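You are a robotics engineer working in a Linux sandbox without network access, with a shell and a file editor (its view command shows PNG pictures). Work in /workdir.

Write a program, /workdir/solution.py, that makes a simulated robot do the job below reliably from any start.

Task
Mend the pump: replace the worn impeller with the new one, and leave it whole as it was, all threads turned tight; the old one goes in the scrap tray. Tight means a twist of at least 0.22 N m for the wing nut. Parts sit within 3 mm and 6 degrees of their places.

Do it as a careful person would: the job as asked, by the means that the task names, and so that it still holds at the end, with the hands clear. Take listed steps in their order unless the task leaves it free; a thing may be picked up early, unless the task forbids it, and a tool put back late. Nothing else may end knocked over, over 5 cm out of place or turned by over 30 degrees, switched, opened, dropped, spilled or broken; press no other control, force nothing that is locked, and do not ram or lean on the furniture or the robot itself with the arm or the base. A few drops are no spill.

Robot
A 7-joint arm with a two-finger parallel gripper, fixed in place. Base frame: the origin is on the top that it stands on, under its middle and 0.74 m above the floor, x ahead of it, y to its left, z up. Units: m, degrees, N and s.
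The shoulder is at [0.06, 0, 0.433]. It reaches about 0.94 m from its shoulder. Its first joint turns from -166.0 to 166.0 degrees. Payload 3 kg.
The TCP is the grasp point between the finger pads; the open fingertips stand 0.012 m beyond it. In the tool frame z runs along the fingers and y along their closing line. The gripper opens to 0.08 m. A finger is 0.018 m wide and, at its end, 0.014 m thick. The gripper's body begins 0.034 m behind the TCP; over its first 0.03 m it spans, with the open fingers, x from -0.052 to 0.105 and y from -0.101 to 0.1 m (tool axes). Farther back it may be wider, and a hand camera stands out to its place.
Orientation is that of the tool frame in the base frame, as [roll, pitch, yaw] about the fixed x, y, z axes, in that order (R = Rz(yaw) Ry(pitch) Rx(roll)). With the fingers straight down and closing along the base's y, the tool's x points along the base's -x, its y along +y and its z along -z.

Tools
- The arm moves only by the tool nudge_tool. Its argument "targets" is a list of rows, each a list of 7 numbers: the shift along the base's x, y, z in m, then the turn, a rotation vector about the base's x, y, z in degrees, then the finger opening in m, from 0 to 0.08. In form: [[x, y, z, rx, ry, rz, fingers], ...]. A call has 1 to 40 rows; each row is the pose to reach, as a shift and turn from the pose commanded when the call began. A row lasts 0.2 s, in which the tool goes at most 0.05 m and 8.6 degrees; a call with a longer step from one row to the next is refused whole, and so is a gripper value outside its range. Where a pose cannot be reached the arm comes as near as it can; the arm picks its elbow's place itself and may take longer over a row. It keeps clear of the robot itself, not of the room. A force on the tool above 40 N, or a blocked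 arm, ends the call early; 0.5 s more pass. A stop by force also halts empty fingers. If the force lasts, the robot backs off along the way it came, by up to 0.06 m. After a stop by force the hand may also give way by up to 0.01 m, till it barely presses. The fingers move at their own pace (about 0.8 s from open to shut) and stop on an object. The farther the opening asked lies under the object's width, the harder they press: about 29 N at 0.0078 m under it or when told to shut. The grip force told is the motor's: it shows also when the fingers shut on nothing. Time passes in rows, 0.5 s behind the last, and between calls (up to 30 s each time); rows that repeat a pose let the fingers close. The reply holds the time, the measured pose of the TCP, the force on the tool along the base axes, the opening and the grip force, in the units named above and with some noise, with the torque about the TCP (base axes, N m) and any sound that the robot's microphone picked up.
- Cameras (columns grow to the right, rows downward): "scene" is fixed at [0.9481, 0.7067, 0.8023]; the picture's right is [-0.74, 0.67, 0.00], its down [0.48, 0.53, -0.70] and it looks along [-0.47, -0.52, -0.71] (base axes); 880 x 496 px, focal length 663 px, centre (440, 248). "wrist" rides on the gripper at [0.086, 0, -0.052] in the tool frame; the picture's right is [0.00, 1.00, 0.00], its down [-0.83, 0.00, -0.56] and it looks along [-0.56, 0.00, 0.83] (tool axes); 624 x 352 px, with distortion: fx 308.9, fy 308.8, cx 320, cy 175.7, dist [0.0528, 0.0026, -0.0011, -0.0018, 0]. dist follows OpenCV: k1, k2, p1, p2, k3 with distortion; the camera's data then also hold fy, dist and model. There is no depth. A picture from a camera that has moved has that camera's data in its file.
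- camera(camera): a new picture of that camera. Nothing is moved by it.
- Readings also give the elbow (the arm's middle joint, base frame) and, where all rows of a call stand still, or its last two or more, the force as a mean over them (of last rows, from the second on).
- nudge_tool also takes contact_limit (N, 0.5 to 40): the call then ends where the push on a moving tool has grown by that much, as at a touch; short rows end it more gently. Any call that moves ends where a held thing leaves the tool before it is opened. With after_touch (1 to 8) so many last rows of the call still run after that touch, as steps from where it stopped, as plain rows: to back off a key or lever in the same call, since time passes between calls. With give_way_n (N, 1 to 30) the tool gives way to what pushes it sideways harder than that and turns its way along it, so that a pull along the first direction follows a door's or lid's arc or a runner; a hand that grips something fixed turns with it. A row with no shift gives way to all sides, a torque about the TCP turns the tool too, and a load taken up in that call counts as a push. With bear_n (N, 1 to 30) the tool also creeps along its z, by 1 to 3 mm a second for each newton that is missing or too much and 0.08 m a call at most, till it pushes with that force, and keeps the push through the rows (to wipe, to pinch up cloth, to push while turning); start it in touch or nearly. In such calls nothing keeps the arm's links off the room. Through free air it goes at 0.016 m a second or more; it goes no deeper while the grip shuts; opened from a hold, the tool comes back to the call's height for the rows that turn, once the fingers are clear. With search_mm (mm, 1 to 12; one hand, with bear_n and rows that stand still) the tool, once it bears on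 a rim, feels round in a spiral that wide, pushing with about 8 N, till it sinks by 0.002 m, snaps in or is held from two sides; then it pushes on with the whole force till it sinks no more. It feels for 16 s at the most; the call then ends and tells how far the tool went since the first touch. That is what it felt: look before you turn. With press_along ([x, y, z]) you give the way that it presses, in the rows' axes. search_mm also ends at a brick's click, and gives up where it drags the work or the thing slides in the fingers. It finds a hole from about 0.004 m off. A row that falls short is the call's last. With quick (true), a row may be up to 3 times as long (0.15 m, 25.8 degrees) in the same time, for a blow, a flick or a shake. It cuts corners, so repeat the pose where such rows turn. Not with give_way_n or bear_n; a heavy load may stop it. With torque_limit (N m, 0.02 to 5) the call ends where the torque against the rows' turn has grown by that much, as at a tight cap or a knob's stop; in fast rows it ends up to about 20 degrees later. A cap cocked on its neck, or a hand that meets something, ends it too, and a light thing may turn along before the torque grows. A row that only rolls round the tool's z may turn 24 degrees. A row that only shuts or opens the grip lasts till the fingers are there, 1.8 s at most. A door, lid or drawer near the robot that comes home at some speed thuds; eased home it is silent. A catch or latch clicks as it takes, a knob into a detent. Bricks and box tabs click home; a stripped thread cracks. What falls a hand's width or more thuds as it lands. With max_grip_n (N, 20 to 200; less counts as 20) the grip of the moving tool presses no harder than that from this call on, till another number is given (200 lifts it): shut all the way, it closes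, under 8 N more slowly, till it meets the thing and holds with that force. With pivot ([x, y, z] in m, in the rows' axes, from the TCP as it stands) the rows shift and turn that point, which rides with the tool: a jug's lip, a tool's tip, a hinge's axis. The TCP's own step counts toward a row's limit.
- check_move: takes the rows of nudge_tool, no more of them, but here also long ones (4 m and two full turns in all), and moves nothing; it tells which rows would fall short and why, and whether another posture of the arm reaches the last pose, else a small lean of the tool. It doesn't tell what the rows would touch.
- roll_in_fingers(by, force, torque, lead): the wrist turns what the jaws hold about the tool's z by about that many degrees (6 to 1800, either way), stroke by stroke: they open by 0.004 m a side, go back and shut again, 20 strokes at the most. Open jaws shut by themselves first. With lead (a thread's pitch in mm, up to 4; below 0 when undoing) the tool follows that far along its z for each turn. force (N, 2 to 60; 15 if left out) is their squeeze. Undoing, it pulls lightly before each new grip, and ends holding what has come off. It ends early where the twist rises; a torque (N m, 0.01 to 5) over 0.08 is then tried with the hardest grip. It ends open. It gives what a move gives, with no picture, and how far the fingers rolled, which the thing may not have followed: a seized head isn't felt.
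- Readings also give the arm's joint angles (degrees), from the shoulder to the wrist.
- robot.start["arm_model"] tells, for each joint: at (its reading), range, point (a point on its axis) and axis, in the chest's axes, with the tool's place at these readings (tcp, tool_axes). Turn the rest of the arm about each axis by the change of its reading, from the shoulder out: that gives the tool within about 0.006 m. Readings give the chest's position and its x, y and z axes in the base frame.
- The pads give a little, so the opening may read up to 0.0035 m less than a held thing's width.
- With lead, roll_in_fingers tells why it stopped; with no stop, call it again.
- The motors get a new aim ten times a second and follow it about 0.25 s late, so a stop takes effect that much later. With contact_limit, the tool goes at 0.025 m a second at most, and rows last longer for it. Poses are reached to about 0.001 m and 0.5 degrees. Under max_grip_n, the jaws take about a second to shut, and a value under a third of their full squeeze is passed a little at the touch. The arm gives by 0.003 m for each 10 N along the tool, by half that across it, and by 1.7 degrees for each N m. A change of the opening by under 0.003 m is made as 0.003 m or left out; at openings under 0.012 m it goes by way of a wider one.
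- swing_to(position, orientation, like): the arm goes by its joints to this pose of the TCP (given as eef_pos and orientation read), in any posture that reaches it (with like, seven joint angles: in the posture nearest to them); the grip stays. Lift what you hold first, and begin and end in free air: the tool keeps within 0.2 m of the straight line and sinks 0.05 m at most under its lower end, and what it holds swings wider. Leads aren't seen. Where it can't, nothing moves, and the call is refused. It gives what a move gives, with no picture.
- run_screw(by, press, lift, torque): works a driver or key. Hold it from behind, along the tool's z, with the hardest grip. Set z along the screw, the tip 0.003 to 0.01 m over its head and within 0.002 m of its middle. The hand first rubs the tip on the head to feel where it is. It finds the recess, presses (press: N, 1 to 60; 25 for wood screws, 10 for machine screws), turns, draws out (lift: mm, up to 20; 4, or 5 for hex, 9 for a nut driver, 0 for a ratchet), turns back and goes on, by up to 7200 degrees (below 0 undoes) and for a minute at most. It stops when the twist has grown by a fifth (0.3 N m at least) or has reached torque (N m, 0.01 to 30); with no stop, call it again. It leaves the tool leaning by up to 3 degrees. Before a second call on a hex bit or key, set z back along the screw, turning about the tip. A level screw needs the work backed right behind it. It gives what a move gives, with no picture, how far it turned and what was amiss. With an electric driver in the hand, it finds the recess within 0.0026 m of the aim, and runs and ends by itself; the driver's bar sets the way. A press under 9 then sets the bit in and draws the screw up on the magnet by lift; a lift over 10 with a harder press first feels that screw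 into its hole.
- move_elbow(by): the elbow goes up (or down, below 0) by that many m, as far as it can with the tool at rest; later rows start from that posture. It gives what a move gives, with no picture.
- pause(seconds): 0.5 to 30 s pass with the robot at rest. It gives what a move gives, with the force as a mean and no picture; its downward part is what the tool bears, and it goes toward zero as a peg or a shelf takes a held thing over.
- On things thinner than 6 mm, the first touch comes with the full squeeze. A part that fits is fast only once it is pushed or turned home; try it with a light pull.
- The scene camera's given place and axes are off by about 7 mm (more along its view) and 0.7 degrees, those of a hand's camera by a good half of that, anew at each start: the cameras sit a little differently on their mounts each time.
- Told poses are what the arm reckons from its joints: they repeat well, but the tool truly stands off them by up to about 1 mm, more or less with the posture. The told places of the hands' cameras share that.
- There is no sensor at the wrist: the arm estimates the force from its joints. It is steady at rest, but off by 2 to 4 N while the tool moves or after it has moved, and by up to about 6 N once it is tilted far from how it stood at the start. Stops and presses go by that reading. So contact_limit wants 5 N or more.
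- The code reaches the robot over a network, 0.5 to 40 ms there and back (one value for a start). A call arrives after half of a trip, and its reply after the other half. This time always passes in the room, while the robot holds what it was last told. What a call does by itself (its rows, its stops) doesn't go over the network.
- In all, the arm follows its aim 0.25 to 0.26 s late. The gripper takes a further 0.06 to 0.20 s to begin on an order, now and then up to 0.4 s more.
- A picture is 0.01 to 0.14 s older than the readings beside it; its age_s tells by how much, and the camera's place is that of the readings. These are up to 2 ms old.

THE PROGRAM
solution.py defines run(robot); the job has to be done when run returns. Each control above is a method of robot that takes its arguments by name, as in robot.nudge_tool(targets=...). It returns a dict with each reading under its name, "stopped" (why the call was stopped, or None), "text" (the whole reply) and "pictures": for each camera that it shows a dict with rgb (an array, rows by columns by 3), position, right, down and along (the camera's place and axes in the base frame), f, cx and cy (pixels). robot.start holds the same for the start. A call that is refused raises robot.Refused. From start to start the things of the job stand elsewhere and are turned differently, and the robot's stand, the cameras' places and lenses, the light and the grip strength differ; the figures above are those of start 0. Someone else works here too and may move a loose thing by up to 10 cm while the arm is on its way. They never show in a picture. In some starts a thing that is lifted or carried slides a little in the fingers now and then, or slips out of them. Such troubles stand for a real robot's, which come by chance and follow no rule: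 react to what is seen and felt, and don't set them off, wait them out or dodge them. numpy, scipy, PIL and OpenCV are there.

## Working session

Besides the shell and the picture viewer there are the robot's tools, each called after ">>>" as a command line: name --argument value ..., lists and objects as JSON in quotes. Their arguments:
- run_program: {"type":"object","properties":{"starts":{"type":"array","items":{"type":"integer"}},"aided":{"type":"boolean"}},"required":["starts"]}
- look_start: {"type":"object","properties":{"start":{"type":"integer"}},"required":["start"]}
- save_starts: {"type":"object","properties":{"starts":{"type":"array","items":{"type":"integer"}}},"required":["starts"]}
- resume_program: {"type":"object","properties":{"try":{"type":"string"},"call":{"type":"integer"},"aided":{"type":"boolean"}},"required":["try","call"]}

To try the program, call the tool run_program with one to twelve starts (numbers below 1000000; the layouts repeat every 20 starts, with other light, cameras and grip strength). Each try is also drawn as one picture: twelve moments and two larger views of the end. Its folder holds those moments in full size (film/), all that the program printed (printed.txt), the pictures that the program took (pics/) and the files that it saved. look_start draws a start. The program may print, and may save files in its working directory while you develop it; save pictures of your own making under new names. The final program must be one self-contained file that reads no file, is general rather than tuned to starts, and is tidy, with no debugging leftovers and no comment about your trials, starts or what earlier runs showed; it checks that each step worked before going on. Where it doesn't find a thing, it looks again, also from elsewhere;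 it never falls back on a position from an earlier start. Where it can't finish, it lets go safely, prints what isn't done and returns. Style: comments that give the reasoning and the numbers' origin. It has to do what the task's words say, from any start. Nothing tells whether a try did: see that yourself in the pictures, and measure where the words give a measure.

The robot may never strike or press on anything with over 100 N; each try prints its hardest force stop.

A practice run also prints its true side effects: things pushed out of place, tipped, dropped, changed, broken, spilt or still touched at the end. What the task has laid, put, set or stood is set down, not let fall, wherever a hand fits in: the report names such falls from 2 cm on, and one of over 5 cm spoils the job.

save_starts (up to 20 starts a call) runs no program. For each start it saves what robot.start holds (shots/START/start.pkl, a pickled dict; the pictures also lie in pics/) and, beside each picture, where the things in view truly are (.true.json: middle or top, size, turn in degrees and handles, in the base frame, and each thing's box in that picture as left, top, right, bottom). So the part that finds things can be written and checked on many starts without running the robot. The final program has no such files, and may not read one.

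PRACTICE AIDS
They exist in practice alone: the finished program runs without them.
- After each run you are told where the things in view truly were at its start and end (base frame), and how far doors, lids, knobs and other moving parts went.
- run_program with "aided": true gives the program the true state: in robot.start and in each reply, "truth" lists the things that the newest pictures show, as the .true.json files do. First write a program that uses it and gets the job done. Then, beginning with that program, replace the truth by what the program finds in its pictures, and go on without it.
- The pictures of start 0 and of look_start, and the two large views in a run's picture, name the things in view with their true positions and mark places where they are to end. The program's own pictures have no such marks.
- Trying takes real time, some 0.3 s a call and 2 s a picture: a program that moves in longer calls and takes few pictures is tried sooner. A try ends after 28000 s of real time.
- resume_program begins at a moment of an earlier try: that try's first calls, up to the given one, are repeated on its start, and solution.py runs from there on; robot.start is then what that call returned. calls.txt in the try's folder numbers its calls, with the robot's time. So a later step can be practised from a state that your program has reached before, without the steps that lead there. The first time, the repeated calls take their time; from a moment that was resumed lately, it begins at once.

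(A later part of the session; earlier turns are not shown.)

```bash
cd /workdir/dev && cat p5_bench.py p6_hands.py
```

```text
# ---------------------------------------------------------------- the bench

BENCH_EDGE = 0.165   # the board is screwed down with its middle this far from the bench's front edge


def stereo_points(first, second):
    """Points in space from two pictures that were taken a few centimetres apart."""
    greys = []
    for picture in (first, second):   # local contrast only, as the hand's shadow moves with it
        grey = np.log(cv2.cvtColor(picture.rgb, cv2.COLOR_RGB2GRAY).astype(np.float32) + 10)
        greys.append(np.clip(128 + 200 * (grey - cv2.GaussianBlur(grey, (0, 0), 12)), 0, 255).astype(np.uint8))
    here = cv2.goodFeaturesToTrack(greys[0], 800, 0.02, 5)
    if here is None:
        return np.zeros((0, 3))
    guess = second.project([first.on_level(pixel, 0.07) for pixel in here]).astype(np.float32).reshape(here.shape)
    there, tracked, _ = cv2.calcOpticalFlowPyrLK(greys[0], greys[1], here, guess, winSize=(13, 13), maxLevel=2,
                                                 flags=cv2.OPTFLOW_USE_INITIAL_FLOW)
    a, b, base = first.rays(here), second.rays(there), second.camera.p - first.camera.p
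    across = np.cross(a, b)
    depth = np.sum(np.cross(base, b) * across, 1) / (np.sum(across * across, 1) + 1e-12)
    points = first.camera.p + depth[:, None] * a
    met = np.linalg.norm(second.project(points) - there[:, 0], axis=1) < 0.7
    return points[met & (depth > 0.08) & (tracked[:, 0] > 0)]


def leaning_face(points):
    """The placard among points in space: a pose on its foot line with z up its face and y out of it,
    and the stretch of x that was seen. None if no leaning plane holds enough of them."""
    if len(points) < 25:
        return None
    trios = points[np.random.default_rng(0).integers(len(points), size=(600, 3))]
    normals = np.cross(trios[:, 1] - trios[:, 0], trios[:, 2] - trios[:, 0])
    normals /= np.linalg.norm(normals, axis=1)[:, None] + 1e-12
    near = np.abs(normals @ points.T - np.sum(normals * trios[:, 0], 1)[:, None]) < 0.006
    face = points[near[np.argmax(near.sum(1) * (np.abs(np.abs(normals[:, 2]) - 0.45) < 0.3))]]
    for _ in range(3):
        if len(face) < 20:
            return None
        middle = face.mean(0)
        out = np.linalg.svd(face - middle, full_matrices=False)[2][2]
        face = points[np.abs((points - middle) @ out) < 0.007]
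    out *= np.sign(out[2])
    along = np.cross(out, UP) / np.hypot(out[0], out[1])
    up = np.cross(along, out)
    pose = Pose(middle - up * middle[2] / up[2], np.c_[along, out, up])
    return pose, np.percentile(pose.inverse()(face)[:, 0], [1, 99])


class Bench:
    """What stands where, kept up to date by looking, and the hand's ways between those things."""

    def __init__(self, arm):
        self.arm = arm
        self.mount = self.white = None
        self.pump = None        # pose under the shaft, x along the hose barbs, with a stud at -y
        self.clamped = True     # whether the yoke and the nuts have to be reckoned with
        self.furniture = [STAND]
        self.lying = []         # the loose things that lie on the bench
        self.tray = Part("scrap tray", TRAY)

    def picture(self):
        return Picture(self.arm.robot.camera(camera="wrist")["pictures"]["wrist"], self.mount, self.white)

    def scene(self):
        return Picture(self.arm.robot.camera(camera="scene")["pictures"]["scene"])

    # -- room

    def obstacles(self, without=None):
        return self.fixtures() + [solid for part in self.lying if part is not without for solid in part.solids()]

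    def fixtures(self):
        things = [*self.furniture,
                  box(self.pump, (-0.1, 0.1), (-0.07, 0.07), (0, BOARD_TOP)),    # board
                  box(self.pump, (-0.052, 0.052), (-0.052, 0.052), (0, 0.026)),  # foot
                  box(self.pump, (-0.087, 0.087), (-0.011, 0.011), (0, 0.046)),  # hose barbs
                  column(self.pump.p, 0.03, 0.118 if self.clamped else 0.093)]
        for angle in STUD_ANGLES:
            spoke = self.pump @ Pose(np.zeros(3), spin(angle))
            stud = spoke([STUD_CIRCLE, 0, 0])
            things += [box(spoke, (-0.04, -0.01), (-0.055, 0.055), (0, 0.061)),   # a side of the flange
                       column(stud, 0.013, 0.061), column(stud, 0.008, 0.094), column(stud, 0.004, 0.112)]
            if self.clamped:
                things += [box(spoke, (0, STUD_CIRCLE), (-0.008, 0.008), (0, 0.101)), column(stud, 0.018, 0.119)]
        return things

    def go(self, goal, low=TRAVEL_Z):
        """To a pose in free air, across at the lowest height from `low` on that leaves the hand room."""
        obstacles = self.obstacles()
        for z in (low, TRAVEL_Z, 0.21, 0.26, 0.31):
            if z >= low and min(room(q, self.arm.opening, obstacles) for q in self.arm.arc(goal, z)[::-2]) > 0.012:
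                break
        self.arm.travel(goal, z)

    def look_from_above(self, place, turn=0.0):
        """A picture from over the placard's top, as nearly straight down as the arm reaches; else None."""
        for lean in (34, 20, 0, -10):
            pose = view(at_height(place, 0), 0.42 / np.cos(np.radians(34 - lean)), bearing(place) + turn, lean)
            if self.arm.kinematics.reaches(pose):
                self.arm.travel(pose, 0.33)
                return self.picture()
        return None

    # -- the first look round

    def pump_in(self, picture, near, reach):
        """The red yoke on its wooden board. Either alone has look-alikes in the room and on the placard."""
        best = (1.15, None)
        for score, yoke in YOKE.search(picture, near, reach, YOKE_SEAT)[:4]:
            for angle in STUD_ANGLES:
                pose = Pose(at_height(yoke.p, 0), spin(yoke.yaw - angle))
                total = score + BOARD.slide(picture, pose, 0.01)[0]
                if total > best[0]:
                    best = (total, pose)
        return best[1]

    def find_pump(self, scene):
        pump = self.pump_in(scene, SHOULDER, 0.75)
        start = bearing(self.arm.p)
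        ring = [SHOULDER + 0.38 * heading(b) for b in sorted(range(-100, 101, 40), key=lambda b: abs(b - start))]
        for place in ([pump.p] if pump else []) + ring:
            picture = self.look_from_above(place)
            pump = picture and self.pump_in(picture, place, 0.3)
            if pump:
                self.white = picture.white
                return pump
        raise Trouble("the pump is not to be seen")

    def survey(self):
        """Find the pump and the placard, and calibrate the hand camera on the yoke. Returns the close views."""
        self.pump = self.find_pump(Picture(self.arm.robot.start["pictures"]["scene"]))
        out = bearing(self.pump.p)
        # Two stereo pairs from above. The way between them also shows how the camera is rolled.
        above = []
        for side in (-0.08, -0.05, 0.05, 0.08):
            self.arm.travel(view(self.pump.p + side * heading(out + 90), 0.42, out, 34), 0.3)
            above.append(self.picture())
        yoke, _ = YOKE.fit(above, self.pump @ Pose(UP * YOKE_SEAT, spin(STUD_ANGLES[0])))
        # Views from several sides tell the camera's offset from the yoke's.
        close = []
        for turn, lean, further in ((-60, 0, 0.0), (0, 30, 0.0), (60, 0, 0.0), (100, 0, 0.08), (150, 0, 0.0)):
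            self.arm.travel(view(yoke.p + further * heading(out), 0.17, out + turn, lean), 0.17)
            close.append(self.picture())
        self.mount, yoke, share = calibrate(above + close, YOKE, yoke)
        if share < 0.4:
            raise Trouble("the views of the yoke don't agree")
        self.pump = Pose(at_height(yoke.p, 0), spin(yoke.yaw - STUD_ANGLES[0]))

        points = np.vstack([stereo_points(*above[:2]), stereo_points(*above[2:])])
        apart = np.linalg.norm(points[:, :2] - self.pump.p[:2], axis=1) > 0.12
        face = leaning_face(points[apart & (points[:, 2] > 0.012) & (points[:, 2] < 0.25)])
        if face:
            # It is an A3 sheet, 0.42 by 0.297, with a blank margin. Where the pictures end it may go on.
            pose, (low, high) = face
            ends = [end if any(q.shows(q.project(pose([end, 0, 0.08])), 12) for q in above) else furthest
                    for end, furthest in ((low - 0.05, min(low, high - 0.42)), (high + 0.05, max(high, low + 0.42)))]
            self.furniture.append(box(pose, ends, (-0.25, 0.003), (-0.2, 0.3)))
        return above, close

    # -- keeping track of loose things

    def on_bench(self, p):
        """Whether a place is on the bench's free top, not on the board or among the furniture."""
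        x, y, _ = self.pump.inverse()(p)
        return (abs(x) > 0.1 or abs(y) > 0.07) and y < BENCH_EDGE and clearance(p + UP * 0.005, self.furniture) > 0

    def hidden(self, p, picture):
        """Whether the pump stands between the camera and a place: what shows there is then a piece of it."""
        way = (picture.camera.p - p) / (picture.camera.p[2] - p[2])
        return clearance(p + np.outer(np.arange(0.02, 0.125, 0.004), way), self.fixtures()) < 0

    def sighted(self, part, picture, near, reach):
        """Whether the picture shows the part within `reach` of a place. If so, its pose is brought up to date."""
        shape = part.shape
        others = [other.pose.p for other in self.lying if other is not part and other.shape is shape]

        def candidates():
            if part.pose is not None:
                yield shape.slide(picture, part.pose, 0.004)
            yield from shape.search(picture, near, reach)

        for score, pose in candidates():
            if (score > 0.6 and self.on_bench(pose.p) and not self.hidden(pose.p, picture)
                    and all(flat_distance(pose.p, p) > 0.012 for p in others)):
                pose, share = shape.fit([picture], pose)
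                if share > 0.5:
                    if part.pose is not None and shape.period:   # of the turns that look alike, the least
                        turn = pose.yaw - part.pose.yaw
                        pose = pose.moved(turn=UP * (wrap(turn, shape.period) - turn))
                    part.pose = pose
                    return True
        return False

    def recheck(self, picture):
        """Someone else works here too: follow the things in this picture that have been moved."""
        for part in self.lying:
            if picture.shows(picture.project(part.pose(part.shape.corners))).all():
                self.sighted(part, picture, part.pose.p, 0.12)

    def locate(self, part, near, pictures=()):
        """Find a part anywhere on the bench: in these pictures, else by looking from ever more places."""
        if not any(self.sighted(part, picture, near, 0.45) for picture in pictures):
            round_pump = [self.pump([x, y, 0]) for x, y in ((0.2, 0), (-0.18, 0), (0, -0.15), (0, 0.12), (0.35, 0),
                                                            (-0.2, 0.12), (-0.2, -0.15), (0.2, -0.2))]
            for place, turn in [(near, 0), (near, 90)] + [(p, turn) for turn in (0, 90) for p in round_pump]:
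                picture = self.look_from_above(place, turn)
                if picture and self.sighted(part, picture, place, 0.3):
                    break
            else:
                if not self.sighted(part, self.scene(), near, 0.45):
                    raise Lost(f"the {part.name} is not to be seen")
        if part not in self.lying:
            self.lying.append(part)

    # -- finding what has fallen

    def views(self, place):
        """Pictures of a place from up to three sides."""
        pictures, obstacles, target = [], self.obstacles(), at_height(place, 0.03)
        for turn in (-20, 70, 160):
            poses = (view(target, far, bearing(place) + turn, lean) for far in (0.27, 0.36, 0.44) for lean in (8, 25, -12))
            pose = next((q for q in poses if self.arm.kinematics.reaches(q) and room(q, 0.08, obstacles) > 0.015), None)
            if pose:
                self.go(pose, pose.p[2])
                pictures.append(self.picture())
        return pictures

    def levels(self, part, place):
        """The heights at which a part may rest in the square about a place."""
        x, y, _ = np.abs(self.pump.inverse()(place))
        on_pump = (CUP_SEAT, part.seat.p[2], part.seat.p[2] + (0.006 if part.shape is NUT else 0.016))
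        return [0.0] * int(x > 0.075 or y > 0.045) + [BOARD_TOP] * int(x < 0.125 and y < 0.095) + [
            z for z in on_pump if np.hypot(x, y) < 0.085]

    def fallen_in(self, pictures, part, near, others):
        """How the part lies within 0.125 of a place, by these pictures, or None."""
        shape, cell, hits = part.shape, 0.05, []
        taken = self.furniture + [solid for other in others for solid in other.solids()]
        for square in squares(near, 0.1, cell):
            for place in (at_height(square, z) for z in self.levels(part, square)):
                if sum(shape.coloured(picture, place, cell) for picture in pictures) > 1:
                    hits += [shape.scan(pictures, place, cell, tilt) for tilt in shape.tilts]
        hits = [hit for hit in hits if clearance(shape.middle(hit[1]), taken) > 0.003]
        # The parts give about 0.6, clutter up to 0.35. Most land upright, and flat unless it fits clearly better.
        best = (0.42, None)
        for _, pose in sorted(hits, key=lambda hit: -hit[0])[:6]:
            score, leaning = shape.settle(pictures, pose)
            flat = shape.resting(at_height(shape.middle(leaning), pose(shape.corners)[:, 2].min()), leaning.yaw, pose.tilt)
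            for hit in ((score, leaning), (shape.agreement(pictures, flat)[0] + 0.06, flat)):
                best = max(best, (hit[0] + 0.06 * (pose.tilt < 1), hit[1]), key=lambda hit: hit[0])
        return best[1]

    def find_fallen(self, part, near, others):
        """Bring the pose of a dropped part up to date. It may have rolled, so the search widens."""
        self.arm.jaws(0.08)
        for place in sorted(squares(at_height(near, 0), 0.2, 0.2), key=lambda p: flat_distance(p, near)):
            if self.pump.inverse()(place)[1] < BENCH_EDGE + 0.05 and flat_distance(place, SHOULDER) > 0.2:
                pictures = self.views(place)
                for picture in pictures:
                    self.recheck(picture)
                pose = self.fallen_in(pictures, part, place, others) if len(pictures) > 1 else None
                if pose:
                    part.pose = pose
                    return
        raise Trouble(f"the {part.name} has fallen and is not to be seen")

    # -- free places

    def taken(self, part):
        """What a part that is set down has to keep off."""
        return self.obstacles(without=part) + [box(self.tray.pose, (-0.075, 0.075), (-0.055, 0.055), (0, 0.03))]

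    def free_spots(self, part, waiting=()):
        """Open places on the bench within the upright hand's reach, best first. Larger parts that wait choose before."""
        grid = np.array([[x, y, 0] for x in np.arange(-0.2, 0.4, 0.005) for y in np.arange(-0.25, BENCH_EDGE, 0.005)])
        reach = np.linalg.norm((self.pump(grid) - SHOULDER)[:, :2], axis=1)
        grid, reach = (values[(reach > 0.38) & (reach < 0.75)] for values in (grid, reach))
        spots = self.pump(grid)
        things = self.taken(part) + [column(other.pose.p, YOKE.radius, 0.03) for other in self.lying if other.shape is YOKE]
        free = np.min([distance(spots + UP * 0.003) for distance in things]
                      + [BENCH_EDGE - 0.01 - grid[:, 1], grid[:, 1] + 0.2], axis=0)
        # The hand's body, 0.06 up, wants 0.11 all round in order to turn; and a part should stay in reach if moved.
        overhead = np.min([distance(spots + UP * 0.06) for distance in self.fixtures()], axis=0)
        comfort = (0.5 * np.minimum(overhead, 0.075) + 0.1 * np.minimum(overhead, 0.11)
                   - 0.03 * np.maximum(reach - 0.63, 0) - 0.02 * ((reach < 0.4) | (reach > 0.73)))
        for chooser in sorted([part, *waiting], key=lambda q: -q.shape.radius):
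            gap = free - chooser.shape.radius
            for_fingers = max(chooser.opening / 2 + 0.018 - chooser.shape.radius, 0.008)
            worth = np.minimum(gap, for_fingers) + 0.02 * np.minimum(gap, 0.04) + comfort - 0.1 * (gap < 0.004)
            worth[free < min(chooser.shape.radius, 0.03)] = -np.inf   # at need the yoke's arms go between things
            if chooser is part:
                break
            free = np.minimum(free, np.linalg.norm(spots - spots[np.argmax(worth)], axis=1) - chooser.shape.radius)
        best = []
        while len(best) < 20 and np.isfinite(worth).any():
            best.append(spots[np.argmax(worth)])
            worth[np.linalg.norm(spots - best[-1], axis=1) < 0.025] = -np.inf
        return best


# ---------------------------------------------------------------- picking up and setting down

HOVER = 0.05   # over a grip pose; from there the hand camera has the part in the middle of its picture


def standing(grip, held, floor=0.0):
    """The hand pose raised or lowered till the lowest of these points (tool axes), or a fingertip, meets the floor."""
    return grip.moved(UP * (floor - grip(np.vstack([held, finger_points(0.0)]))[:, 2].min()))


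class Hands:
    """Takes parts from the bench and sets them down on it."""

    def __init__(self, arm, bench):
        self.arm, self.bench = arm, bench
        self.reaches = arm.kinematics.reaches
        self.failed = []   # hand poses that have not worked for the part that is being taken

    def close_on(self, part):
        """Shut the jaws. True if they hold the part as they should."""
        if part.has_vanes:   # between two vanes a finger would wedge fast, so the tips are felt for first
            self.arm.jaws(part.width - 0.004)
        if not part.has_vanes or self.holds_true(part):
            self.arm.jaws(0.0)
        part.in_hand = self.arm.pose.inverse() @ part.pose
        part.in_hand.p[1] = 0   # they draw it to their middle
        return self.holds_true(part)

    def holds_true(self, part):
        return abs(self.arm.width - part.width) < 0.0025

    def let_go(self, part):
        """Open the jaws, note where the part stands, and draw the fingers off it."""
        part.pose, part.in_hand = self.arm.pose @ part.in_hand, None
        self.arm.jaws(part.opening)
        self.arm.rise(self.arm.p[2] + HOVER)

    def untried(self, pose):
        return not any(np.linalg.norm(pose.p - q.p) < 0.005 and np.abs(pose.R - q.R).max() < 0.15 for q in self.failed)

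    def true_grip(self, part, obstacles):
        """The upright grip on the part's flats that has room and is nearest to the wrist's present turn, or None."""
        grips = [part.grip(part.pose.yaw + yaw) for yaw in part.yaws]
        rated = [(min(room(q, part.opening, obstacles), 0.015), q) for q in grips if self.untried(q)]
        rated.sort(key=lambda hit: 1e-6 * abs(wrist_turn(hit[1]) - wrist_turn(self.arm.pose)) - hit[0])
        return next((q for gap, q in rated if gap > 0.004 and self.reaches(q)), None)

    def any_grip(self, part, obstacles):
        """For a part in a corner or out of the upright hand's reach: the roomiest grip at another yaw, leaning,
        or with the wide open jaws off centre. Returns it with its opening."""
        rated, aside = [], 0.036 - max(part.width / 2, min(part.shape.radius, 0.023))
        for yaw in part.pose.yaw + np.arange(0, 360, 10):
            askew = min(abs(wrap(yaw - part.pose.yaw - true)) for true in part.yaws)
            if part.has_vanes and askew > 11:   # further round, its tips slide off the pads
                continue
            for lean in (0, 12, -12, 24, -24, 36, 46):
                for side in (0, aside, -aside):
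                    # As high as still gives the pads half of the part's side.
                    grip = part.grip(yaw, lean).moved(side * heading(yaw + 90) + UP * min(0.2 * part.width, 0.006))
                    opening = 0.08 if side else part.opening - 0.004
                    if self.untried(grip):
                        gap = min(room(grip, opening, obstacles), 0.012)
                        rated.append((gap - 5e-5 * abs(lean) - 2e-4 * askew - 0.3 * abs(side), grip, opening))
        for gap, grip, opening in sorted(rated, key=lambda hit: -hit[0]):
            if gap > -0.012 and self.reaches(grip) and self.reaches(grip.moved(UP * HOVER)):
                return grip, opening
        raise Trouble(f"the hand has no room to take the {part.name}")

    def watch(self, part, pose):
        """A picture from this pose if it shows the part where it was. Otherwise the part is looked for, and None."""
        before = part.pose
        self.bench.go(pose, pose.p[2])
        picture = self.bench.picture()
        self.bench.recheck(picture)
        if not self.bench.sighted(part, picture, before.p, 0.12):
            self.failed += [pose, pose.moved(-UP * HOVER)]
            self.bench.locate(part, before.p)
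        elif flat_distance(before.p, part.pose.p) < 0.006 and abs(wrap(before.yaw - part.pose.yaw)) < 8:
            return picture
        return None

    def counter_view(self, grip, obstacles):
        """A hand pose over the same place, turned as far round as can be: the two views' errors cancel."""
        poses = [hand(grip.p + UP * height, hand_yaw(grip) + turn)
                 for turn in (180, 150, -150, 120, -120, 90, -90) for height in (HOVER, 0.09, 0.14)]
        return [q for q in poses if self.untried(q) and room(q, 0.08, obstacles) > 0.012 and self.reaches(q)][:1]

    def take(self, part):
        """Lift a part from the bench, held true. One that can't be held so is first moved to a free place."""
        arm, bench, self.failed = self.arm, self.bench, []
        for _ in range(14):
            obstacles = bench.obstacles(without=part)
            grip, opening = self.true_grip(part, obstacles), part.opening
            exact = grip is not None
            if not exact:
                grip, opening = self.any_grip(part, obstacles)
            on_part = part.pose.inverse() @ grip
            arm.jaws(0.08)   # the fingers stand out of the picture's way
            pictures = []
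            for pose in (self.counter_view(grip, obstacles) if exact else []) + [grip.moved(UP * HOVER)]:
                pictures.append(self.watch(part, pose))
                if pictures[-1] is None:
                    break
            if pictures[-1] is None:
                continue
            pose, _ = part.shape.fit(pictures, part.pose, (0.02, 0.02, 0.002 * (len(pictures) > 1), 0, 0, 30))
            part.pose = Pose(at_height(pose.p, part.pose.p[2]), pose.R)
            grip = part.pose @ on_part
            arm.jaws(opening)
            if arm.feel_to(grip) or arm.miss(grip) < 0.003:
                held = self.close_on(part)
                if held or (not exact and arm.opening == 0 and 0.8 * part.width < arm.width < 2.1 * part.shape.radius):
                    bench.lying.remove(part)
                    arm.carrying = True
                    if exact:
                        return
                    self.park(part)
                    continue
                part.in_hand = None
                arm.jaws(opening)
            self.failed.append(grip)
            arm.rise(grip.p[2] + HOVER)
        raise Trouble(f"the {part.name} could not be taken from the bench")

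    def righting_grip(self, part, obstacles):
        """For a part that has fallen over: the grip across its axis, with the lean to set it down at, that
        turns it furthest toward upright."""
        axis, floor = part.pose.R[:, 2], part.pose(part.shape.corners)[:, 2].min()
        yaws = part.pose.yaw + (np.arange(0, 360, 20) if part.shape is CUP else np.array([-90, 90]))
        rated = []
        for yaw in yaws[np.abs([heading(yaw + 90) @ axis for yaw in yaws]) < 0.3]:
            for lean in range(-32, 57, 8):
                dip = FINGERTIP * np.cos(np.radians(lean)) + 0.009 * abs(np.sin(np.radians(lean)))
                middle = part.shape.middle(part.pose) + UP * 0.01 * (part.shape is CUP and axis[2] < -0.5)
                grip = hand(at_height(middle, max(middle[2], floor + dip + 0.001)), yaw, lean)
                if self.untried(grip) and room(grip, part.opening, obstacles) > 0 and self.reaches(grip):
                    in_hand = grip.inverse() @ part.pose
                    for then in range(-32, 57, 4):
                        down = standing(hand(np.zeros(3), yaw, then), in_hand(part.shape.corners))
                        if down(HAND_POINTS)[:, 2].min() > 0.004:
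                            rated.append((max((down @ in_hand).tilt, 10) + 0.05 * (abs(lean) + abs(then)), grip, then))
        return min(rated, key=lambda hit: hit[0])[1:] if rated else (None, None)

    def grab(self, part):
        """Take hold of a fallen part as it lies. Returns the lean to set it down at, or None if the jaws missed it."""
        arm, obstacles = self.arm, self.bench.obstacles(without=part)
        (grip, lean), opening = self.righting_grip(part, obstacles) if part.pose.tilt > 40 else (None, None), part.opening
        if grip is None:
            grip, opening = self.any_grip(part, obstacles)
            lean = hand_lean(grip)
        arm.jaws(opening)
        self.bench.go(grip.moved(UP * HOVER))
        if arm.feel_to(grip) or arm.miss(grip) < 0.006:
            self.close_on(part)
            if arm.opening == 0 and arm.width > 0.002:
                arm.carrying = True
                return lean
        part.in_hand = None
        self.failed.append(grip)
        arm.jaws(opening)
        arm.rise(grip.p[2] + HOVER)
        return None

    def feel_top(self, part):
        """How much higher than its pose says the shut fingertips find the middle of a part's top."""
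        arm = self.arm
        top = part.pose.p + UP * (part.shape.height + FINGERTIP)
        arm.jaws(0.0)
        if flat_distance(arm.p, top) > 0.003:
            self.bench.go(hand(top + UP * HOVER, bearing(top) + 45))
        arm.line(arm.at_height(top[2] + 0.016))
        arm.lower(top[2] - 0.01, 0.001)
        higher = arm.p[2] - top[2]
        arm.rise(top[2] + 0.03)
        return higher

    def set_down(self, part, grip, slack=0.0):
        """From over this hand pose, lower the part till it stands, and let go. False if it meets no ground there."""
        arm = self.arm
        arm.line(grip.moved(UP * (0.018 + slack)))
        # It may have slid down in the fingers by some millimetres; a higher touch is on some other thing.
        if not arm.lower(grip.p[2] - 0.007 - slack) or arm.p[2] > grip.p[2] + 0.011 + slack:
            return False
        self.let_go(part)
        return True

    def has_room(self, part, grip):
        """Whether the held part keeps clear of other things with the hand at this pose."""
        points = np.vstack([part.shape.corners * [share, share, 1] for share in (1, 0.6, 0.3)])
        return clearance((grip @ part.in_hand)(points), self.bench.taken(part)) > 0.003

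    def parking(self, part, waiting, lean):
        """The hand pose that sets the held part down where the upright hand can take it again, best from many sides."""
        arm, obstacles = self.arm, self.bench.obstacles()
        best = (0, None)
        for spot in self.bench.free_spots(part, waiting):
            rated = []
            for yaw in bearing(spot) + np.arange(-90, 200, 15):
                grip = standing(hand(spot, yaw, lean), part.in_hand(part.shape.corners))
                upright = hand(spot + UP * part.grip_z, yaw)
                gap = min(room(q, part.opening, obstacles) for q in (grip, upright))
                if gap > 0.003 and self.has_room(part, grip) and self.reaches(upright) and self.reaches(grip):
                    rated.append((min(gap, 0.015) - 1e-6 * abs(wrist_turn(grip) - wrist_turn(arm.pose)), grip))
            if len(rated) > best[0]:
                best = (len(rated), max(rated, key=lambda hit: hit[0])[1])
            if best[0] >= 12:
                break
        if best[1] is None:
            raise Trouble(f"there is no room for the {part.name} on the bench")
        return best[1]

    def park(self, part, waiting=(), lean=None):
        """Set the held part down at a free place on the bench, with this lean or the one that the hand has."""
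        bench = self.bench
        lean = hand_lean(self.arm.pose) if lean is None else lean
        for attempt in range(5):
            grip = self.parking(part, waiting, lean)
            gap = room(grip, part.opening, bench.obstacles())
            bench.go(Pose(at_height(grip.p, TRAVEL_Z), grip.R))
            bench.recheck(bench.picture())
            if not self.has_room(part, grip) or room(grip, part.opening, bench.obstacles()) < min(gap, 0.01) - 0.003:
                continue   # something has been moved there meanwhile
            if self.set_down(part, grip, 0.005 * attempt):
                part.pose = Pose(at_height(part.pose.p, 0), spin(part.pose.yaw))
                bench.lying.append(part)
                return
            if attempt:   # not for a part that sits otherwise in the fingers, then, but for something unseen
                bench.furniture.append(column(grip.p, 0.02, 0.03))
        raise Trouble(f"the {part.name} could not be set down")
```

```bash
cd /workdir/dev && cat p7_job.py hooks.py
```

```text
# ---------------------------------------------------------------- the job

PITCH = 0.001             # of the studs' thread
THREAD = 6 * 360.0        # degrees from its start to the seat
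WINGS = 22.5              # the hub's flats lie this far from the wings
STROKE = (-45.0, 135.0)   # the half turn in the middle of the wrist's range
TIGHT = 0.55              # N m: the 0.22 that is asked, and three times the reading's scatter


class Job:
    def __init__(self, robot):
        self.arm = Arm(robot)
        self.bench = Bench(self.arm)
        self.hands = Hands(self.arm, self.bench)
        self.nuts = [wing_nut(f"{place} wing nut") for place in ("first", "second", "third")]
        self.yoke = Part("yoke", YOKE, 0.0231, 0.044, 0.021, range(0, 360, 30))            # held by its knob
        self.cup = Part("cup", CUP, 0.0578, 0.075, 0.028, range(30, 360, 60), push=15)     # between the posts
        self.worn, self.new = impeller("worn impeller", WORN_IMPELLER, 0.054), impeller("new impeller", IMPELLER, 0.06)
        self.parts = (*self.nuts, self.yoke, self.cup, self.worn, self.new)

    def steps(self):
        def each(words, action, parts):
            return [(words.format(part.name), partial(self.despite_slips, action, part)) for part in parts]
        return ([("find the pump, the tray and the new impeller", self.look_round)]
                + each("take off the {}", self.take_off, [*self.nuts, self.yoke, self.cup])
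                + each("put the {} in the scrap tray", self.scrap, [self.worn])
                + each("fit the {}", self.fit, [self.new, self.cup, self.yoke])
                + each("tighten the {}", self.do_up, self.nuts))

    def look_round(self):
        bench = self.bench
        above, close = bench.survey()
        for part, seat, angle in ((self.cup, CUP_SEAT, 0), (self.yoke, YOKE_SEAT, STUD_ANGLES[0])):
            part.pose = part.seat = bench.pump @ Pose(UP * seat, spin(angle))
        for nut, angle in zip(self.nuts, STUD_ANGLES):
            nut.pose = nut.seat = NUT.turned(close, bench.pump @ Pose(STUD_CIRCLE * heading(angle) + UP * NUT_SEAT))
        pictures = [above[0], above[3], close[3], close[0], bench.scene()]
        bench.locate(bench.tray, bench.pump.p, pictures)
        bench.locate(self.new, bench.pump.p, pictures)

    def inspect(self, place):
        """Two close pictures of a place on the pump."""
        pictures = []
        self.arm.jaws(0.08)
        for turn, lean in ((0, 15), (80, 0)):
            self.bench.go(view(place, 0.17, bearing(place) + turn, lean))
            pictures.append(self.bench.picture())
        return pictures

    def despite_slips(self, action, part):
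        """Do a step. If the part is lost on the way, find it and go on from where it lies."""
        for _ in range(8):
            try:
                return action(part)
            except Lost:
                self.find_again(part)
        raise Trouble(f"the {part.name} keeps getting lost")

    def find_again(self, part):
        arm, bench = self.arm, self.bench
        last, part.in_hand = arm.pose @ part.in_hand if part.in_hand else part.pose, None
        if part in bench.lying:
            bench.lying.remove(part)
        elif part.shape in (NUT, CUP) and flat_distance(last.p, part.seat.p) < 0.06:
            # It may have dropped back on its stud or seat, where it is felt better than seen.
            part.pose = Pose(part.seat.p + UP * PITCH * THREAD / 360 * (part.shape is NUT), spin(last.yaw))
            if self.reach_for(part, self.grips_on_pump(part)[0]):
                self.hands.let_go(part)
                return
        bench.find_fallen(part, last.p, [other for other in (*self.parts, bench.tray) if other.pose and other is not part])
        if part is self.cup and part.pose.tilt < 40 and self.hands.feel_top(part) < -0.008:   # its mouth is up
            part.pose = part.pose @ Pose(UP * CUP.height, np.diag([1.0, -1.0, -1.0]))
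        if part is not self.worn and part.pose.tilt < 8 and part.pose.p[2] < 0.003:
            part.pose = Pose(at_height(part.pose.p, 0), spin(part.pose.yaw))
            bench.lying.append(part)

    # -- taking apart

    def reach_for(self, part, grip):
        """Take hold of a part that sits on the pump. False, with the hand drawn back, if it isn't felt there."""
        arm = self.arm
        arm.jaws(part.opening)
        self.bench.go(grip.moved(UP * 0.035))
        if arm.feel_to(grip) and self.hands.close_on(part):
            return True
        part.in_hand = None
        arm.jaws(part.opening)
        arm.rise(grip.p[2] + 0.035)
        return False

    def draw_off(self, part):
        """Draw the held part straight off its seat. Where it binds, it is rocked a little about its axis."""
        arm = self.arm
        clear = arm.aim.p[2] + 0.035
        arm.carrying = True
        for rock in (2, -4, 4, -2, 0):
            if not arm.line(arm.at_height(clear), 0.002, contact_limit=30):
                return
            arm.roll(rock)
        raise Trouble(f"the {part.name} does not come off")

    def grips_on_pump(self, part):
        if part.shape is NUT:
            return [part.grip(bearing(part.pose.p) + self.stroke_start(part.pose.p, part.pose.yaw, 1))] * 2
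        return sorted((part.grip(part.pose.yaw + yaw) for yaw in part.yaws), key=lambda q: abs(wrist_turn(q) - 45))[:3]

    def lift_off(self, part):
        if not any(self.reach_for(part, grip) for grip in self.grips_on_pump(part)):
            raise Lost(f"the fingers do not get hold of the {part.name}")
        if part.shape is NUT:
            self.unscrew(part, part.pose is part.seat)
        else:
            self.draw_off(part)
        if part is self.yoke:
            self.bench.clamped = False

    def pick_up(self, part):
        """Get the part into the fingers from wherever it is. One that has fallen is first stood up on the bench."""
        hands = self.hands
        hands.failed = []
        for _ in range(8):
            if part in self.bench.lying:
                return hands.take(part)
            if flat_distance(part.pose.p, part.seat.p) < 0.008 and part.pose.tilt < 25:
                return self.lift_off(part)
            lean = hands.grab(part)
            if lean is not None:
                if part is self.worn:
                    return None
                hands.park(part, self.large_ones_on_pump(part), lean)
            self.find_again(part)
        raise Trouble(f"the {part.name} has fallen and can't be stood up")

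    def large_ones_on_pump(self, but):
        return [part for part in (self.yoke, self.cup) if part is not but and part not in self.bench.lying]

    def take_off(self, part):
        self.pick_up(part)
        self.hands.park(part, self.large_ones_on_pump(part))

    def scrap(self, worn):
        bench = self.bench
        if worn.pose is None:
            # The new one goes on the shaft's flats as the worn one comes off them.
            seat = bench.pump @ Pose(UP * IMPELLER_SEAT)
            worn.pose = worn.seat = self.new.seat = IMPELLER.turned(self.inspect(seat.p), seat)
        self.pick_up(worn)
        self.put_in_tray(worn)

    def put_in_tray(self, part):
        bench = self.bench
        for attempt in range(5):
            before = bench.tray.pose
            grip = self.grip_in_tray(part)
            over = Pose(at_height(grip.p, 0.2), grip.R)
            bench.go(over)
            bench.locate(bench.tray, before.p, [bench.picture()])
            if flat_distance(before.p, bench.tray.pose.p) < 0.008:
                bench.go(over)
                if self.hands.set_down(part, grip, 0.005 * attempt):
                    return
        raise Trouble(f"the {part.name} could not be set down in the tray")

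    def grip_in_tray(self, part):
        """The hand pose that stands the held part in the tray, as upright as the arm's reach allows."""
        held = part.in_hand((IMPELLER if part.has_vanes else part.shape).corners)
        tray, obstacles = self.bench.tray.pose, self.bench.obstacles()
        places = sorted(((x, y) for x in (0, -0.02, 0.02, -0.035, 0.035) for y in (0, -0.015, 0.015)), key=np.linalg.norm)
        for lean in (0, 8, 16, 24, 32):
            for x, y in places:
                p = tray([x, y, 0])
                # Leaning with the camera inward, the fingers point away from the arm and reach further.
                for turn in (180, 150, 200) if lean else (0, 45, -45, 90, 180):
                    grip = standing(hand(p, bearing(p) + turn, lean), held, TRAY_FLOOR)
                    if room(grip, part.opening, obstacles) > 0.006 and self.arm.kinematics.reaches(grip):
                        return grip
        raise Trouble("the scrap tray is out of reach")

    # -- the wing nuts

    def stroke_start(self, p, wings, way):
        """The wrist's turn for the longest stroke this way (1 undoes). The hand takes the flats that lie ahead
        of the wings, so that if the hub slips the wings soon bear on the fingers."""
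        return STROKE[way < 0] + way * ((way * (wings - bearing(p) - STROKE[way < 0]) + WINGS + 10) % 180 - 10)

    def regrip(self, nut, way, z):
        """Let go of the nut on its stud, turn back, and take it again with the TCP at this height."""
        arm = self.arm
        wings = (arm.pose @ nut.in_hand).yaw
        grip = hand(at_height(nut.seat.p, z), bearing(nut.seat.p) + self.stroke_start(nut.seat.p, wings, way))
        for lift in (0.004, 0.024):   # the fingertips pass over the yoke, or if that fails over the wings too
            arm.jaws(nut.opening)
            arm.line(arm.at_height(z + lift), rest=0)
            stopped = arm.roll(wrist_turn(grip) - wrist_turn(arm.aim)) or arm.line(grip, 0.005)
            nut.pose = Pose(grip.p - UP * nut.grip_z, spin(arm.yaw - way * WINGS))
            if not stopped and self.hands.close_on(nut):
                return
        raise Trouble(f"the {nut.name} is not between the fingers")

    def lifts(self):
        """Whether the held nut follows a light pull: 0.003 m is 10 N if it doesn't."""
        z = self.arm.p[2]
        self.arm.shift(UP * 0.003, rest=1)
        follows = self.arm.p[2] - z > 0.0017
        self.arm.shift(-UP * 0.003, rest=1)
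        return follows

    def unscrew(self, nut, tight):
        """Turn the held nut, half a turn a stroke, till it comes off. One that merely lies on the thread's start
        jams if it is turned back, so each stroke that may be the last is preceded by a pull."""
        arm = self.arm
        for stroke in range(30):
            may_be_off = not tight or stroke > 9
            if may_be_off and self.lifts():
                return self.draw_off(nut)
            if arm.roll(STROKE[1] - wrist_turn(arm.pose), PITCH, **({"torque_limit": 0.6} if may_be_off else {})):
                arm.roll(-10, PITCH)
            if may_be_off and self.lifts():
                return self.draw_off(nut)
            self.regrip(nut, 1, min(arm.aim.p[2], nut.seat.p[2] + nut.grip_z + PITCH * THREAD / 360))
        raise Trouble(f"the {nut.name} does not come off")

    def start_thread(self, nut):
        """Put the held nut on its stud and turn it till the thread holds it. Returns the degrees turned, or 0."""
        arm = self.arm
        on_thread = nut.seat.p[2] + nut.grip_z + PITCH * THREAD / 360   # the stud's plain tip stands 0.005 higher
        over = hand(at_height(nut.seat.p, on_thread + 0.016), bearing(nut.seat.p) + 180)
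        self.bench.go(over)
        for search in (False, True, True):
            if not self.hands.holds_true(nut) or not arm.lower(on_thread - 0.003):
                break
            if search or arm.p[2] > on_thread + 0.002:
                arm.shift(rest=2, bear_n=6, search_mm=3)
            arm.shift(UP * (arm.p[2] - 0.0015 - arm.aim.p[2]))
            start = wrist_turn(arm.pose)
            arm.roll(STROKE[0] - start, PITCH, step=15, torque_limit=0.45)
            arm.shift(UP * (arm.p[2] - arm.aim.p[2]))
            if not self.lifts():
                arm.carrying = False
                return start - wrist_turn(arm.pose)
            arm.rise(over.p[2])
            arm.roll(wrist_turn(over) - wrist_turn(arm.pose))
            arm.line(over)
        arm.rise(over.p[2])
        return 0.0

    def tighten(self, nut, most):
        """Turn on by `most` degrees in small steps, till the nut is tight. On its seat the hub first slips in the
        fingers; then the wings bear, at 0.2 N m a degree, and prise the jaws a little apart."""
        arm = self.arm
        end = wrist_turn(arm.aim) - most
        while wrist_turn(arm.aim) > end:
            arm.roll(-1.0 if arm.twist > 0.3 else -2.5, PITCH)
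            if arm.twist > TIGHT * (1.0 if arm.width > nut.width + 0.0005 else 1.4):
                return True
        return False

    def run_down(self, nut, turned):
        """Turn the started nut to its seat and tight. Returns all the degrees that it took."""
        arm = self.arm
        for _ in range(30):
            self.regrip(nut, -1, nut.seat.p[2] + nut.grip_z + 0.0012)
            start = wrist_turn(arm.pose)
            # A stop by torque comes a quarter of a second late; so the last tenth of a turn is felt for.
            free = min(start - STROKE[0], THREAD - 36 - turned)
            stopped = free > 0 and arm.roll(-free, PITCH, step=23 if turned < 0.7 * THREAD else 12, torque_limit=0.45)
            tight = (stopped or free < start - STROKE[0]) and self.tighten(nut, 20 if stopped else wrist_turn(arm.pose) + 90)
            turned += start - wrist_turn(arm.pose)
            if tight:
                return turned
            if turned > 1.5 * THREAD:
                break
        raise Trouble(f"the {nut.name} does not get tight")

    def do_up(self, nut):
        for _ in range(4):
            self.pick_up(nut)
            turned = self.start_thread(nut)
            if turned:
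                if self.run_down(nut, turned) > 0.8 * THREAD:
                    self.hands.let_go(nut)
                    return
                self.regrip(nut, 1, nut.seat.p[2] + nut.grip_z + 0.003)   # tight too early: it sits askew
                self.unscrew(nut, False)
            self.hands.park(nut)
        raise Trouble(f"the {nut.name} does not run down its stud")

    # -- putting together

    def insert(self, part):
        """Lower the held part on to its seat. True if it went down."""
        arm = self.arm
        turns = sorted(range(0, 360, part.shape.period or 60), key=lambda turn: abs(wrap(turn)))
        grips = [part.seat.moved(turn=UP * turn) @ part.in_hand.inverse() for turn in turns]
        grips = [hand(q.p, hand_yaw(q)) for q in grips]
        grip = next(q for q in grips if -95 < wrist_turn(q) < 185)
        over = grip.moved(UP * 0.036)
        self.bench.go(over)
        # Caught on the studs or the shaft, it stands 0.018 too high or more. Less may be from sliding in the fingers.
        for turn in (0, 3, -3, 7, -7, 0):
            arm.lower(grip.p[2] - 0.003)
            if arm.p[2] > grip.p[2] + 0.002:
                arm.press(part.push)
            if arm.p[2] > grip.p[2] + 0.008:
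                arm.shift(rest=2, bear_n=part.push, search_mm=3)
                arm.lower(grip.p[2] - 0.003)
            if arm.p[2] < grip.p[2] + 0.011:
                arm.press(part.push)
                return True
            arm.rise(over.p[2])
            arm.line(over.moved(turn=UP * turn))
        return False

    def seated(self, part):
        """Whether the part that was let go sits in its place. If not, its pose tells where it is."""
        arm, seat = self.arm, part.seat
        if part is self.cup:   # its colour is too like the pump's, so the fingertips feel for its top
            part.pose = seat
            part.pose = seat.moved(UP * self.hands.feel_top(part))
        else:
            pose, share = part.shape.fit(self.inspect(seat.p), seat, (0.003, 0.003, 0.005, 3, 3, 5))
            if share < 0.5:
                return False
            part.pose = pose
        off = Rot.from_matrix(part.pose.R @ seat.R.T).magnitude()
        return np.linalg.norm(part.pose.p - seat.p) < 0.0025 and np.degrees(off) < 5

    def fit(self, part):
        for _ in range(4):
            self.pick_up(part)
            if self.insert(part):
                self.hands.let_go(part)
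                if self.seated(part):
                    self.bench.clamped = part is self.yoke
                    return
                self.lift_off(part)
            self.hands.park(part)
        raise Trouble(f"the {part.name} does not go on to its seat")

    # -- the end

    def stand_back(self):
        """Set down what is still carried, let go of what is fast, and take the hand away."""
        arm = self.arm
        for part in self.parts:
            if part.in_hand and not arm.carrying:
                self.hands.let_go(part)
            elif part.in_hand:
                try:
                    self.hands.park(part)
                except Trouble:
                    if arm.carrying:
                        self.put_in_tray(part)
        arm.rise(0.25)


def run(robot):
    job = Job(robot)
    steps = job.steps()
    try:
        while steps:
            steps[0][1]()
            steps.pop(0)
        print("The pump is mended.")
    except (Trouble, robot.Refused) as trouble:
        print(f"Stopped: {trouble}. Not done: {'; '.join(name for name, _ in steps)}.")
    try:
        job.stand_back()
    except (Trouble, robot.Refused) as trouble:
        print(f"The hand could not be taken clear: {trouble}.")


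# ================= practice only
import pickle, sys
_log = open('log.txt', 'w')
def log(*a):
    print(*a, file=_log); _log.flush()
_n = [0, 0]; _seen = set()
def _where():
    f = sys._getframe(2); names = []
    while f and f.f_code.co_name != 'run' and len(names) < 9:
        if f.f_code.co_name not in ('call', 'shift', 'line', 'send', 'follow', '<listcomp>', '<genexpr>', '_call', '_camera', '_snd', 'g', 'despite_slips'): names.append(f.f_code.co_name)
        f = f.f_back
    return '<'.join(names[:4])
class _Robot:
    def __init__(s, r): s._r = r; s.start = r.start; s.Refused = r.Refused; s.truth = r.start.get('truth'); s.last = r.start
    def __getattr__(s, name):
        def _call(**k):
            try: l = getattr(s._r, name)(**k)
            except s._r.Refused as e:
                log('REFUSED', name, _where(), str(e)[:200]); raise
            _n[0] += 1
            if name == 'camera':
                s.truth = l.get('truth')
                pickle.dump({'pic': l['pictures'][k['camera']], 'p': np.array(s.last['eef_pos']), 'R': Rot.from_euler('xyz', s.last['orientation'], degrees=True).as_matrix(), 'truth': l.get('truth'), 'w': s.last['width'], 'where': _where()}, open('c%04d.pkl' % _n[0], 'wb'))
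                new = []
                for t in l.get('truth') or []:
                    key = (t['name'][:12], tuple(round(v * 1000) for v in t.get('centre') or t.get('top') or []), t.get('yaw'), t.get('tilt'))
                    if key not in _seen: _seen.add(key); new.append('%s%s y%s t%s' % key)
                log(_n[0], 'PIC', k['camera'], _where(), *new); return l
            s.last = l
            known = ('time', 'eef_pos', 'orientation', 'contact_force', 'torque', 'width', 'finger_force', 'joint angles', 'elbow', 'chest position', 'chest axes', 'mean force', "joints allow a turn about the tool's z of")
            x = [x[:160] for x in l['text'].split('\n') if x.split(':')[0] not in known and x.strip()]
            H = Pose(l['eef_pos'], Rot.from_euler('xyz', l['orientation'], degrees=True).as_matrix())
            log(_n[0], '%.0fs' % l['time'], _where(), np.round(H.p * 1000, 1).tolist(), 'y%.1f l%.0f' % (wrap(hand_yaw(H)), hand_lean(H)), 'F', np.round(l.get('mean force') or l['contact_force']).astype(int).tolist(), 'T', l['torque'][2], 'w%.1f' % (l['width'] * 1000), 'j', [int(v) for v in l['joint angles'][3:]], {a: b for a, b in k.items() if a not in ('targets', 'max_grip_n')} or '', *x)
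            return l
        return _call
_run = run
def run(robot):
    try: _run(_Robot(robot))
    except Exception as e:
        import traceback; log(traceback.format_exc()); print('CRASH', repr(e)[:150])

def _trace(cls, name, show):
    f = getattr(cls, name)
    def g(self, *a, **k):
        r = f(self, *a, **k); log('   >>', name, show(self, r, *a)); return r
    setattr(cls, name, g)
_pp = lambda q: None if q is None else '%s y%.1f' % (np.round(q.p * 1000, 1).tolist(), q.yaw)
_trace(Hands, 'close_on', lambda s, r, p: (p.name, r, _pp(p.pose), np.round(p.in_hand.p * 1000, 1).tolist()))
_trace(Bench, 'locate', lambda s, r, p, *a: (p.name, _pp(p.pose)))
_trace(Bench, 'survey', lambda s, r: (_pp(s.pump), len(s.furniture)))
_trace(Hands, 'watch', lambda s, r, p, q: (p.name, r is not None, _pp(p.pose)))
_trace(Job, 'seated', lambda s, r, p: (p.name, bool(r), np.round((p.pose.p - p.seat.p) * 1000, 1).tolist(), round(wrap(p.pose.yaw - p.seat.yaw), 1), round(p.pose.tilt, 1)))
_trace(Job, 'run_down', lambda s, r, p, t: (p.name, round(r / 360, 3), s.arm.twist, s.arm.width))
_trace(Job, 'find_again', lambda s, r, p: (p.name, _pp(p.pose), round(p.pose.tilt), p in s.bench.lying))
_trace(Hands, 'grab', lambda s, r, p: (p.name, r))
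_trace(Job, 'start_thread', lambda s, r, p: (p.name, round(r)))
_trace(Job, 'insert', lambda s, r, p: (p.name, r))
_trace(Hands, 'park', lambda s, r, p, *a: (p.name, _pp(p.pose)))
_arm = []
_init = Arm.__init__
def _ini(self, r): _init(self, r); _arm.append(self)
Arm.__init__ = _ini
_send = Arm.send
def _snd(self, rows, **o):
    try: r = _send(self, rows, **o)
    except Lost: log('   >> SLIPPED'); raise
    _aims.write('%d %s %s\n' % (_n[0], ' '.join('%.2f' % v for v in (self.p - self.aim.p) * 1000), 'S' if r else 'O' if o else 'F')); _aims.flush()
    return r
Arm.send = _snd
_aims = open('aims.txt', 'w')
```

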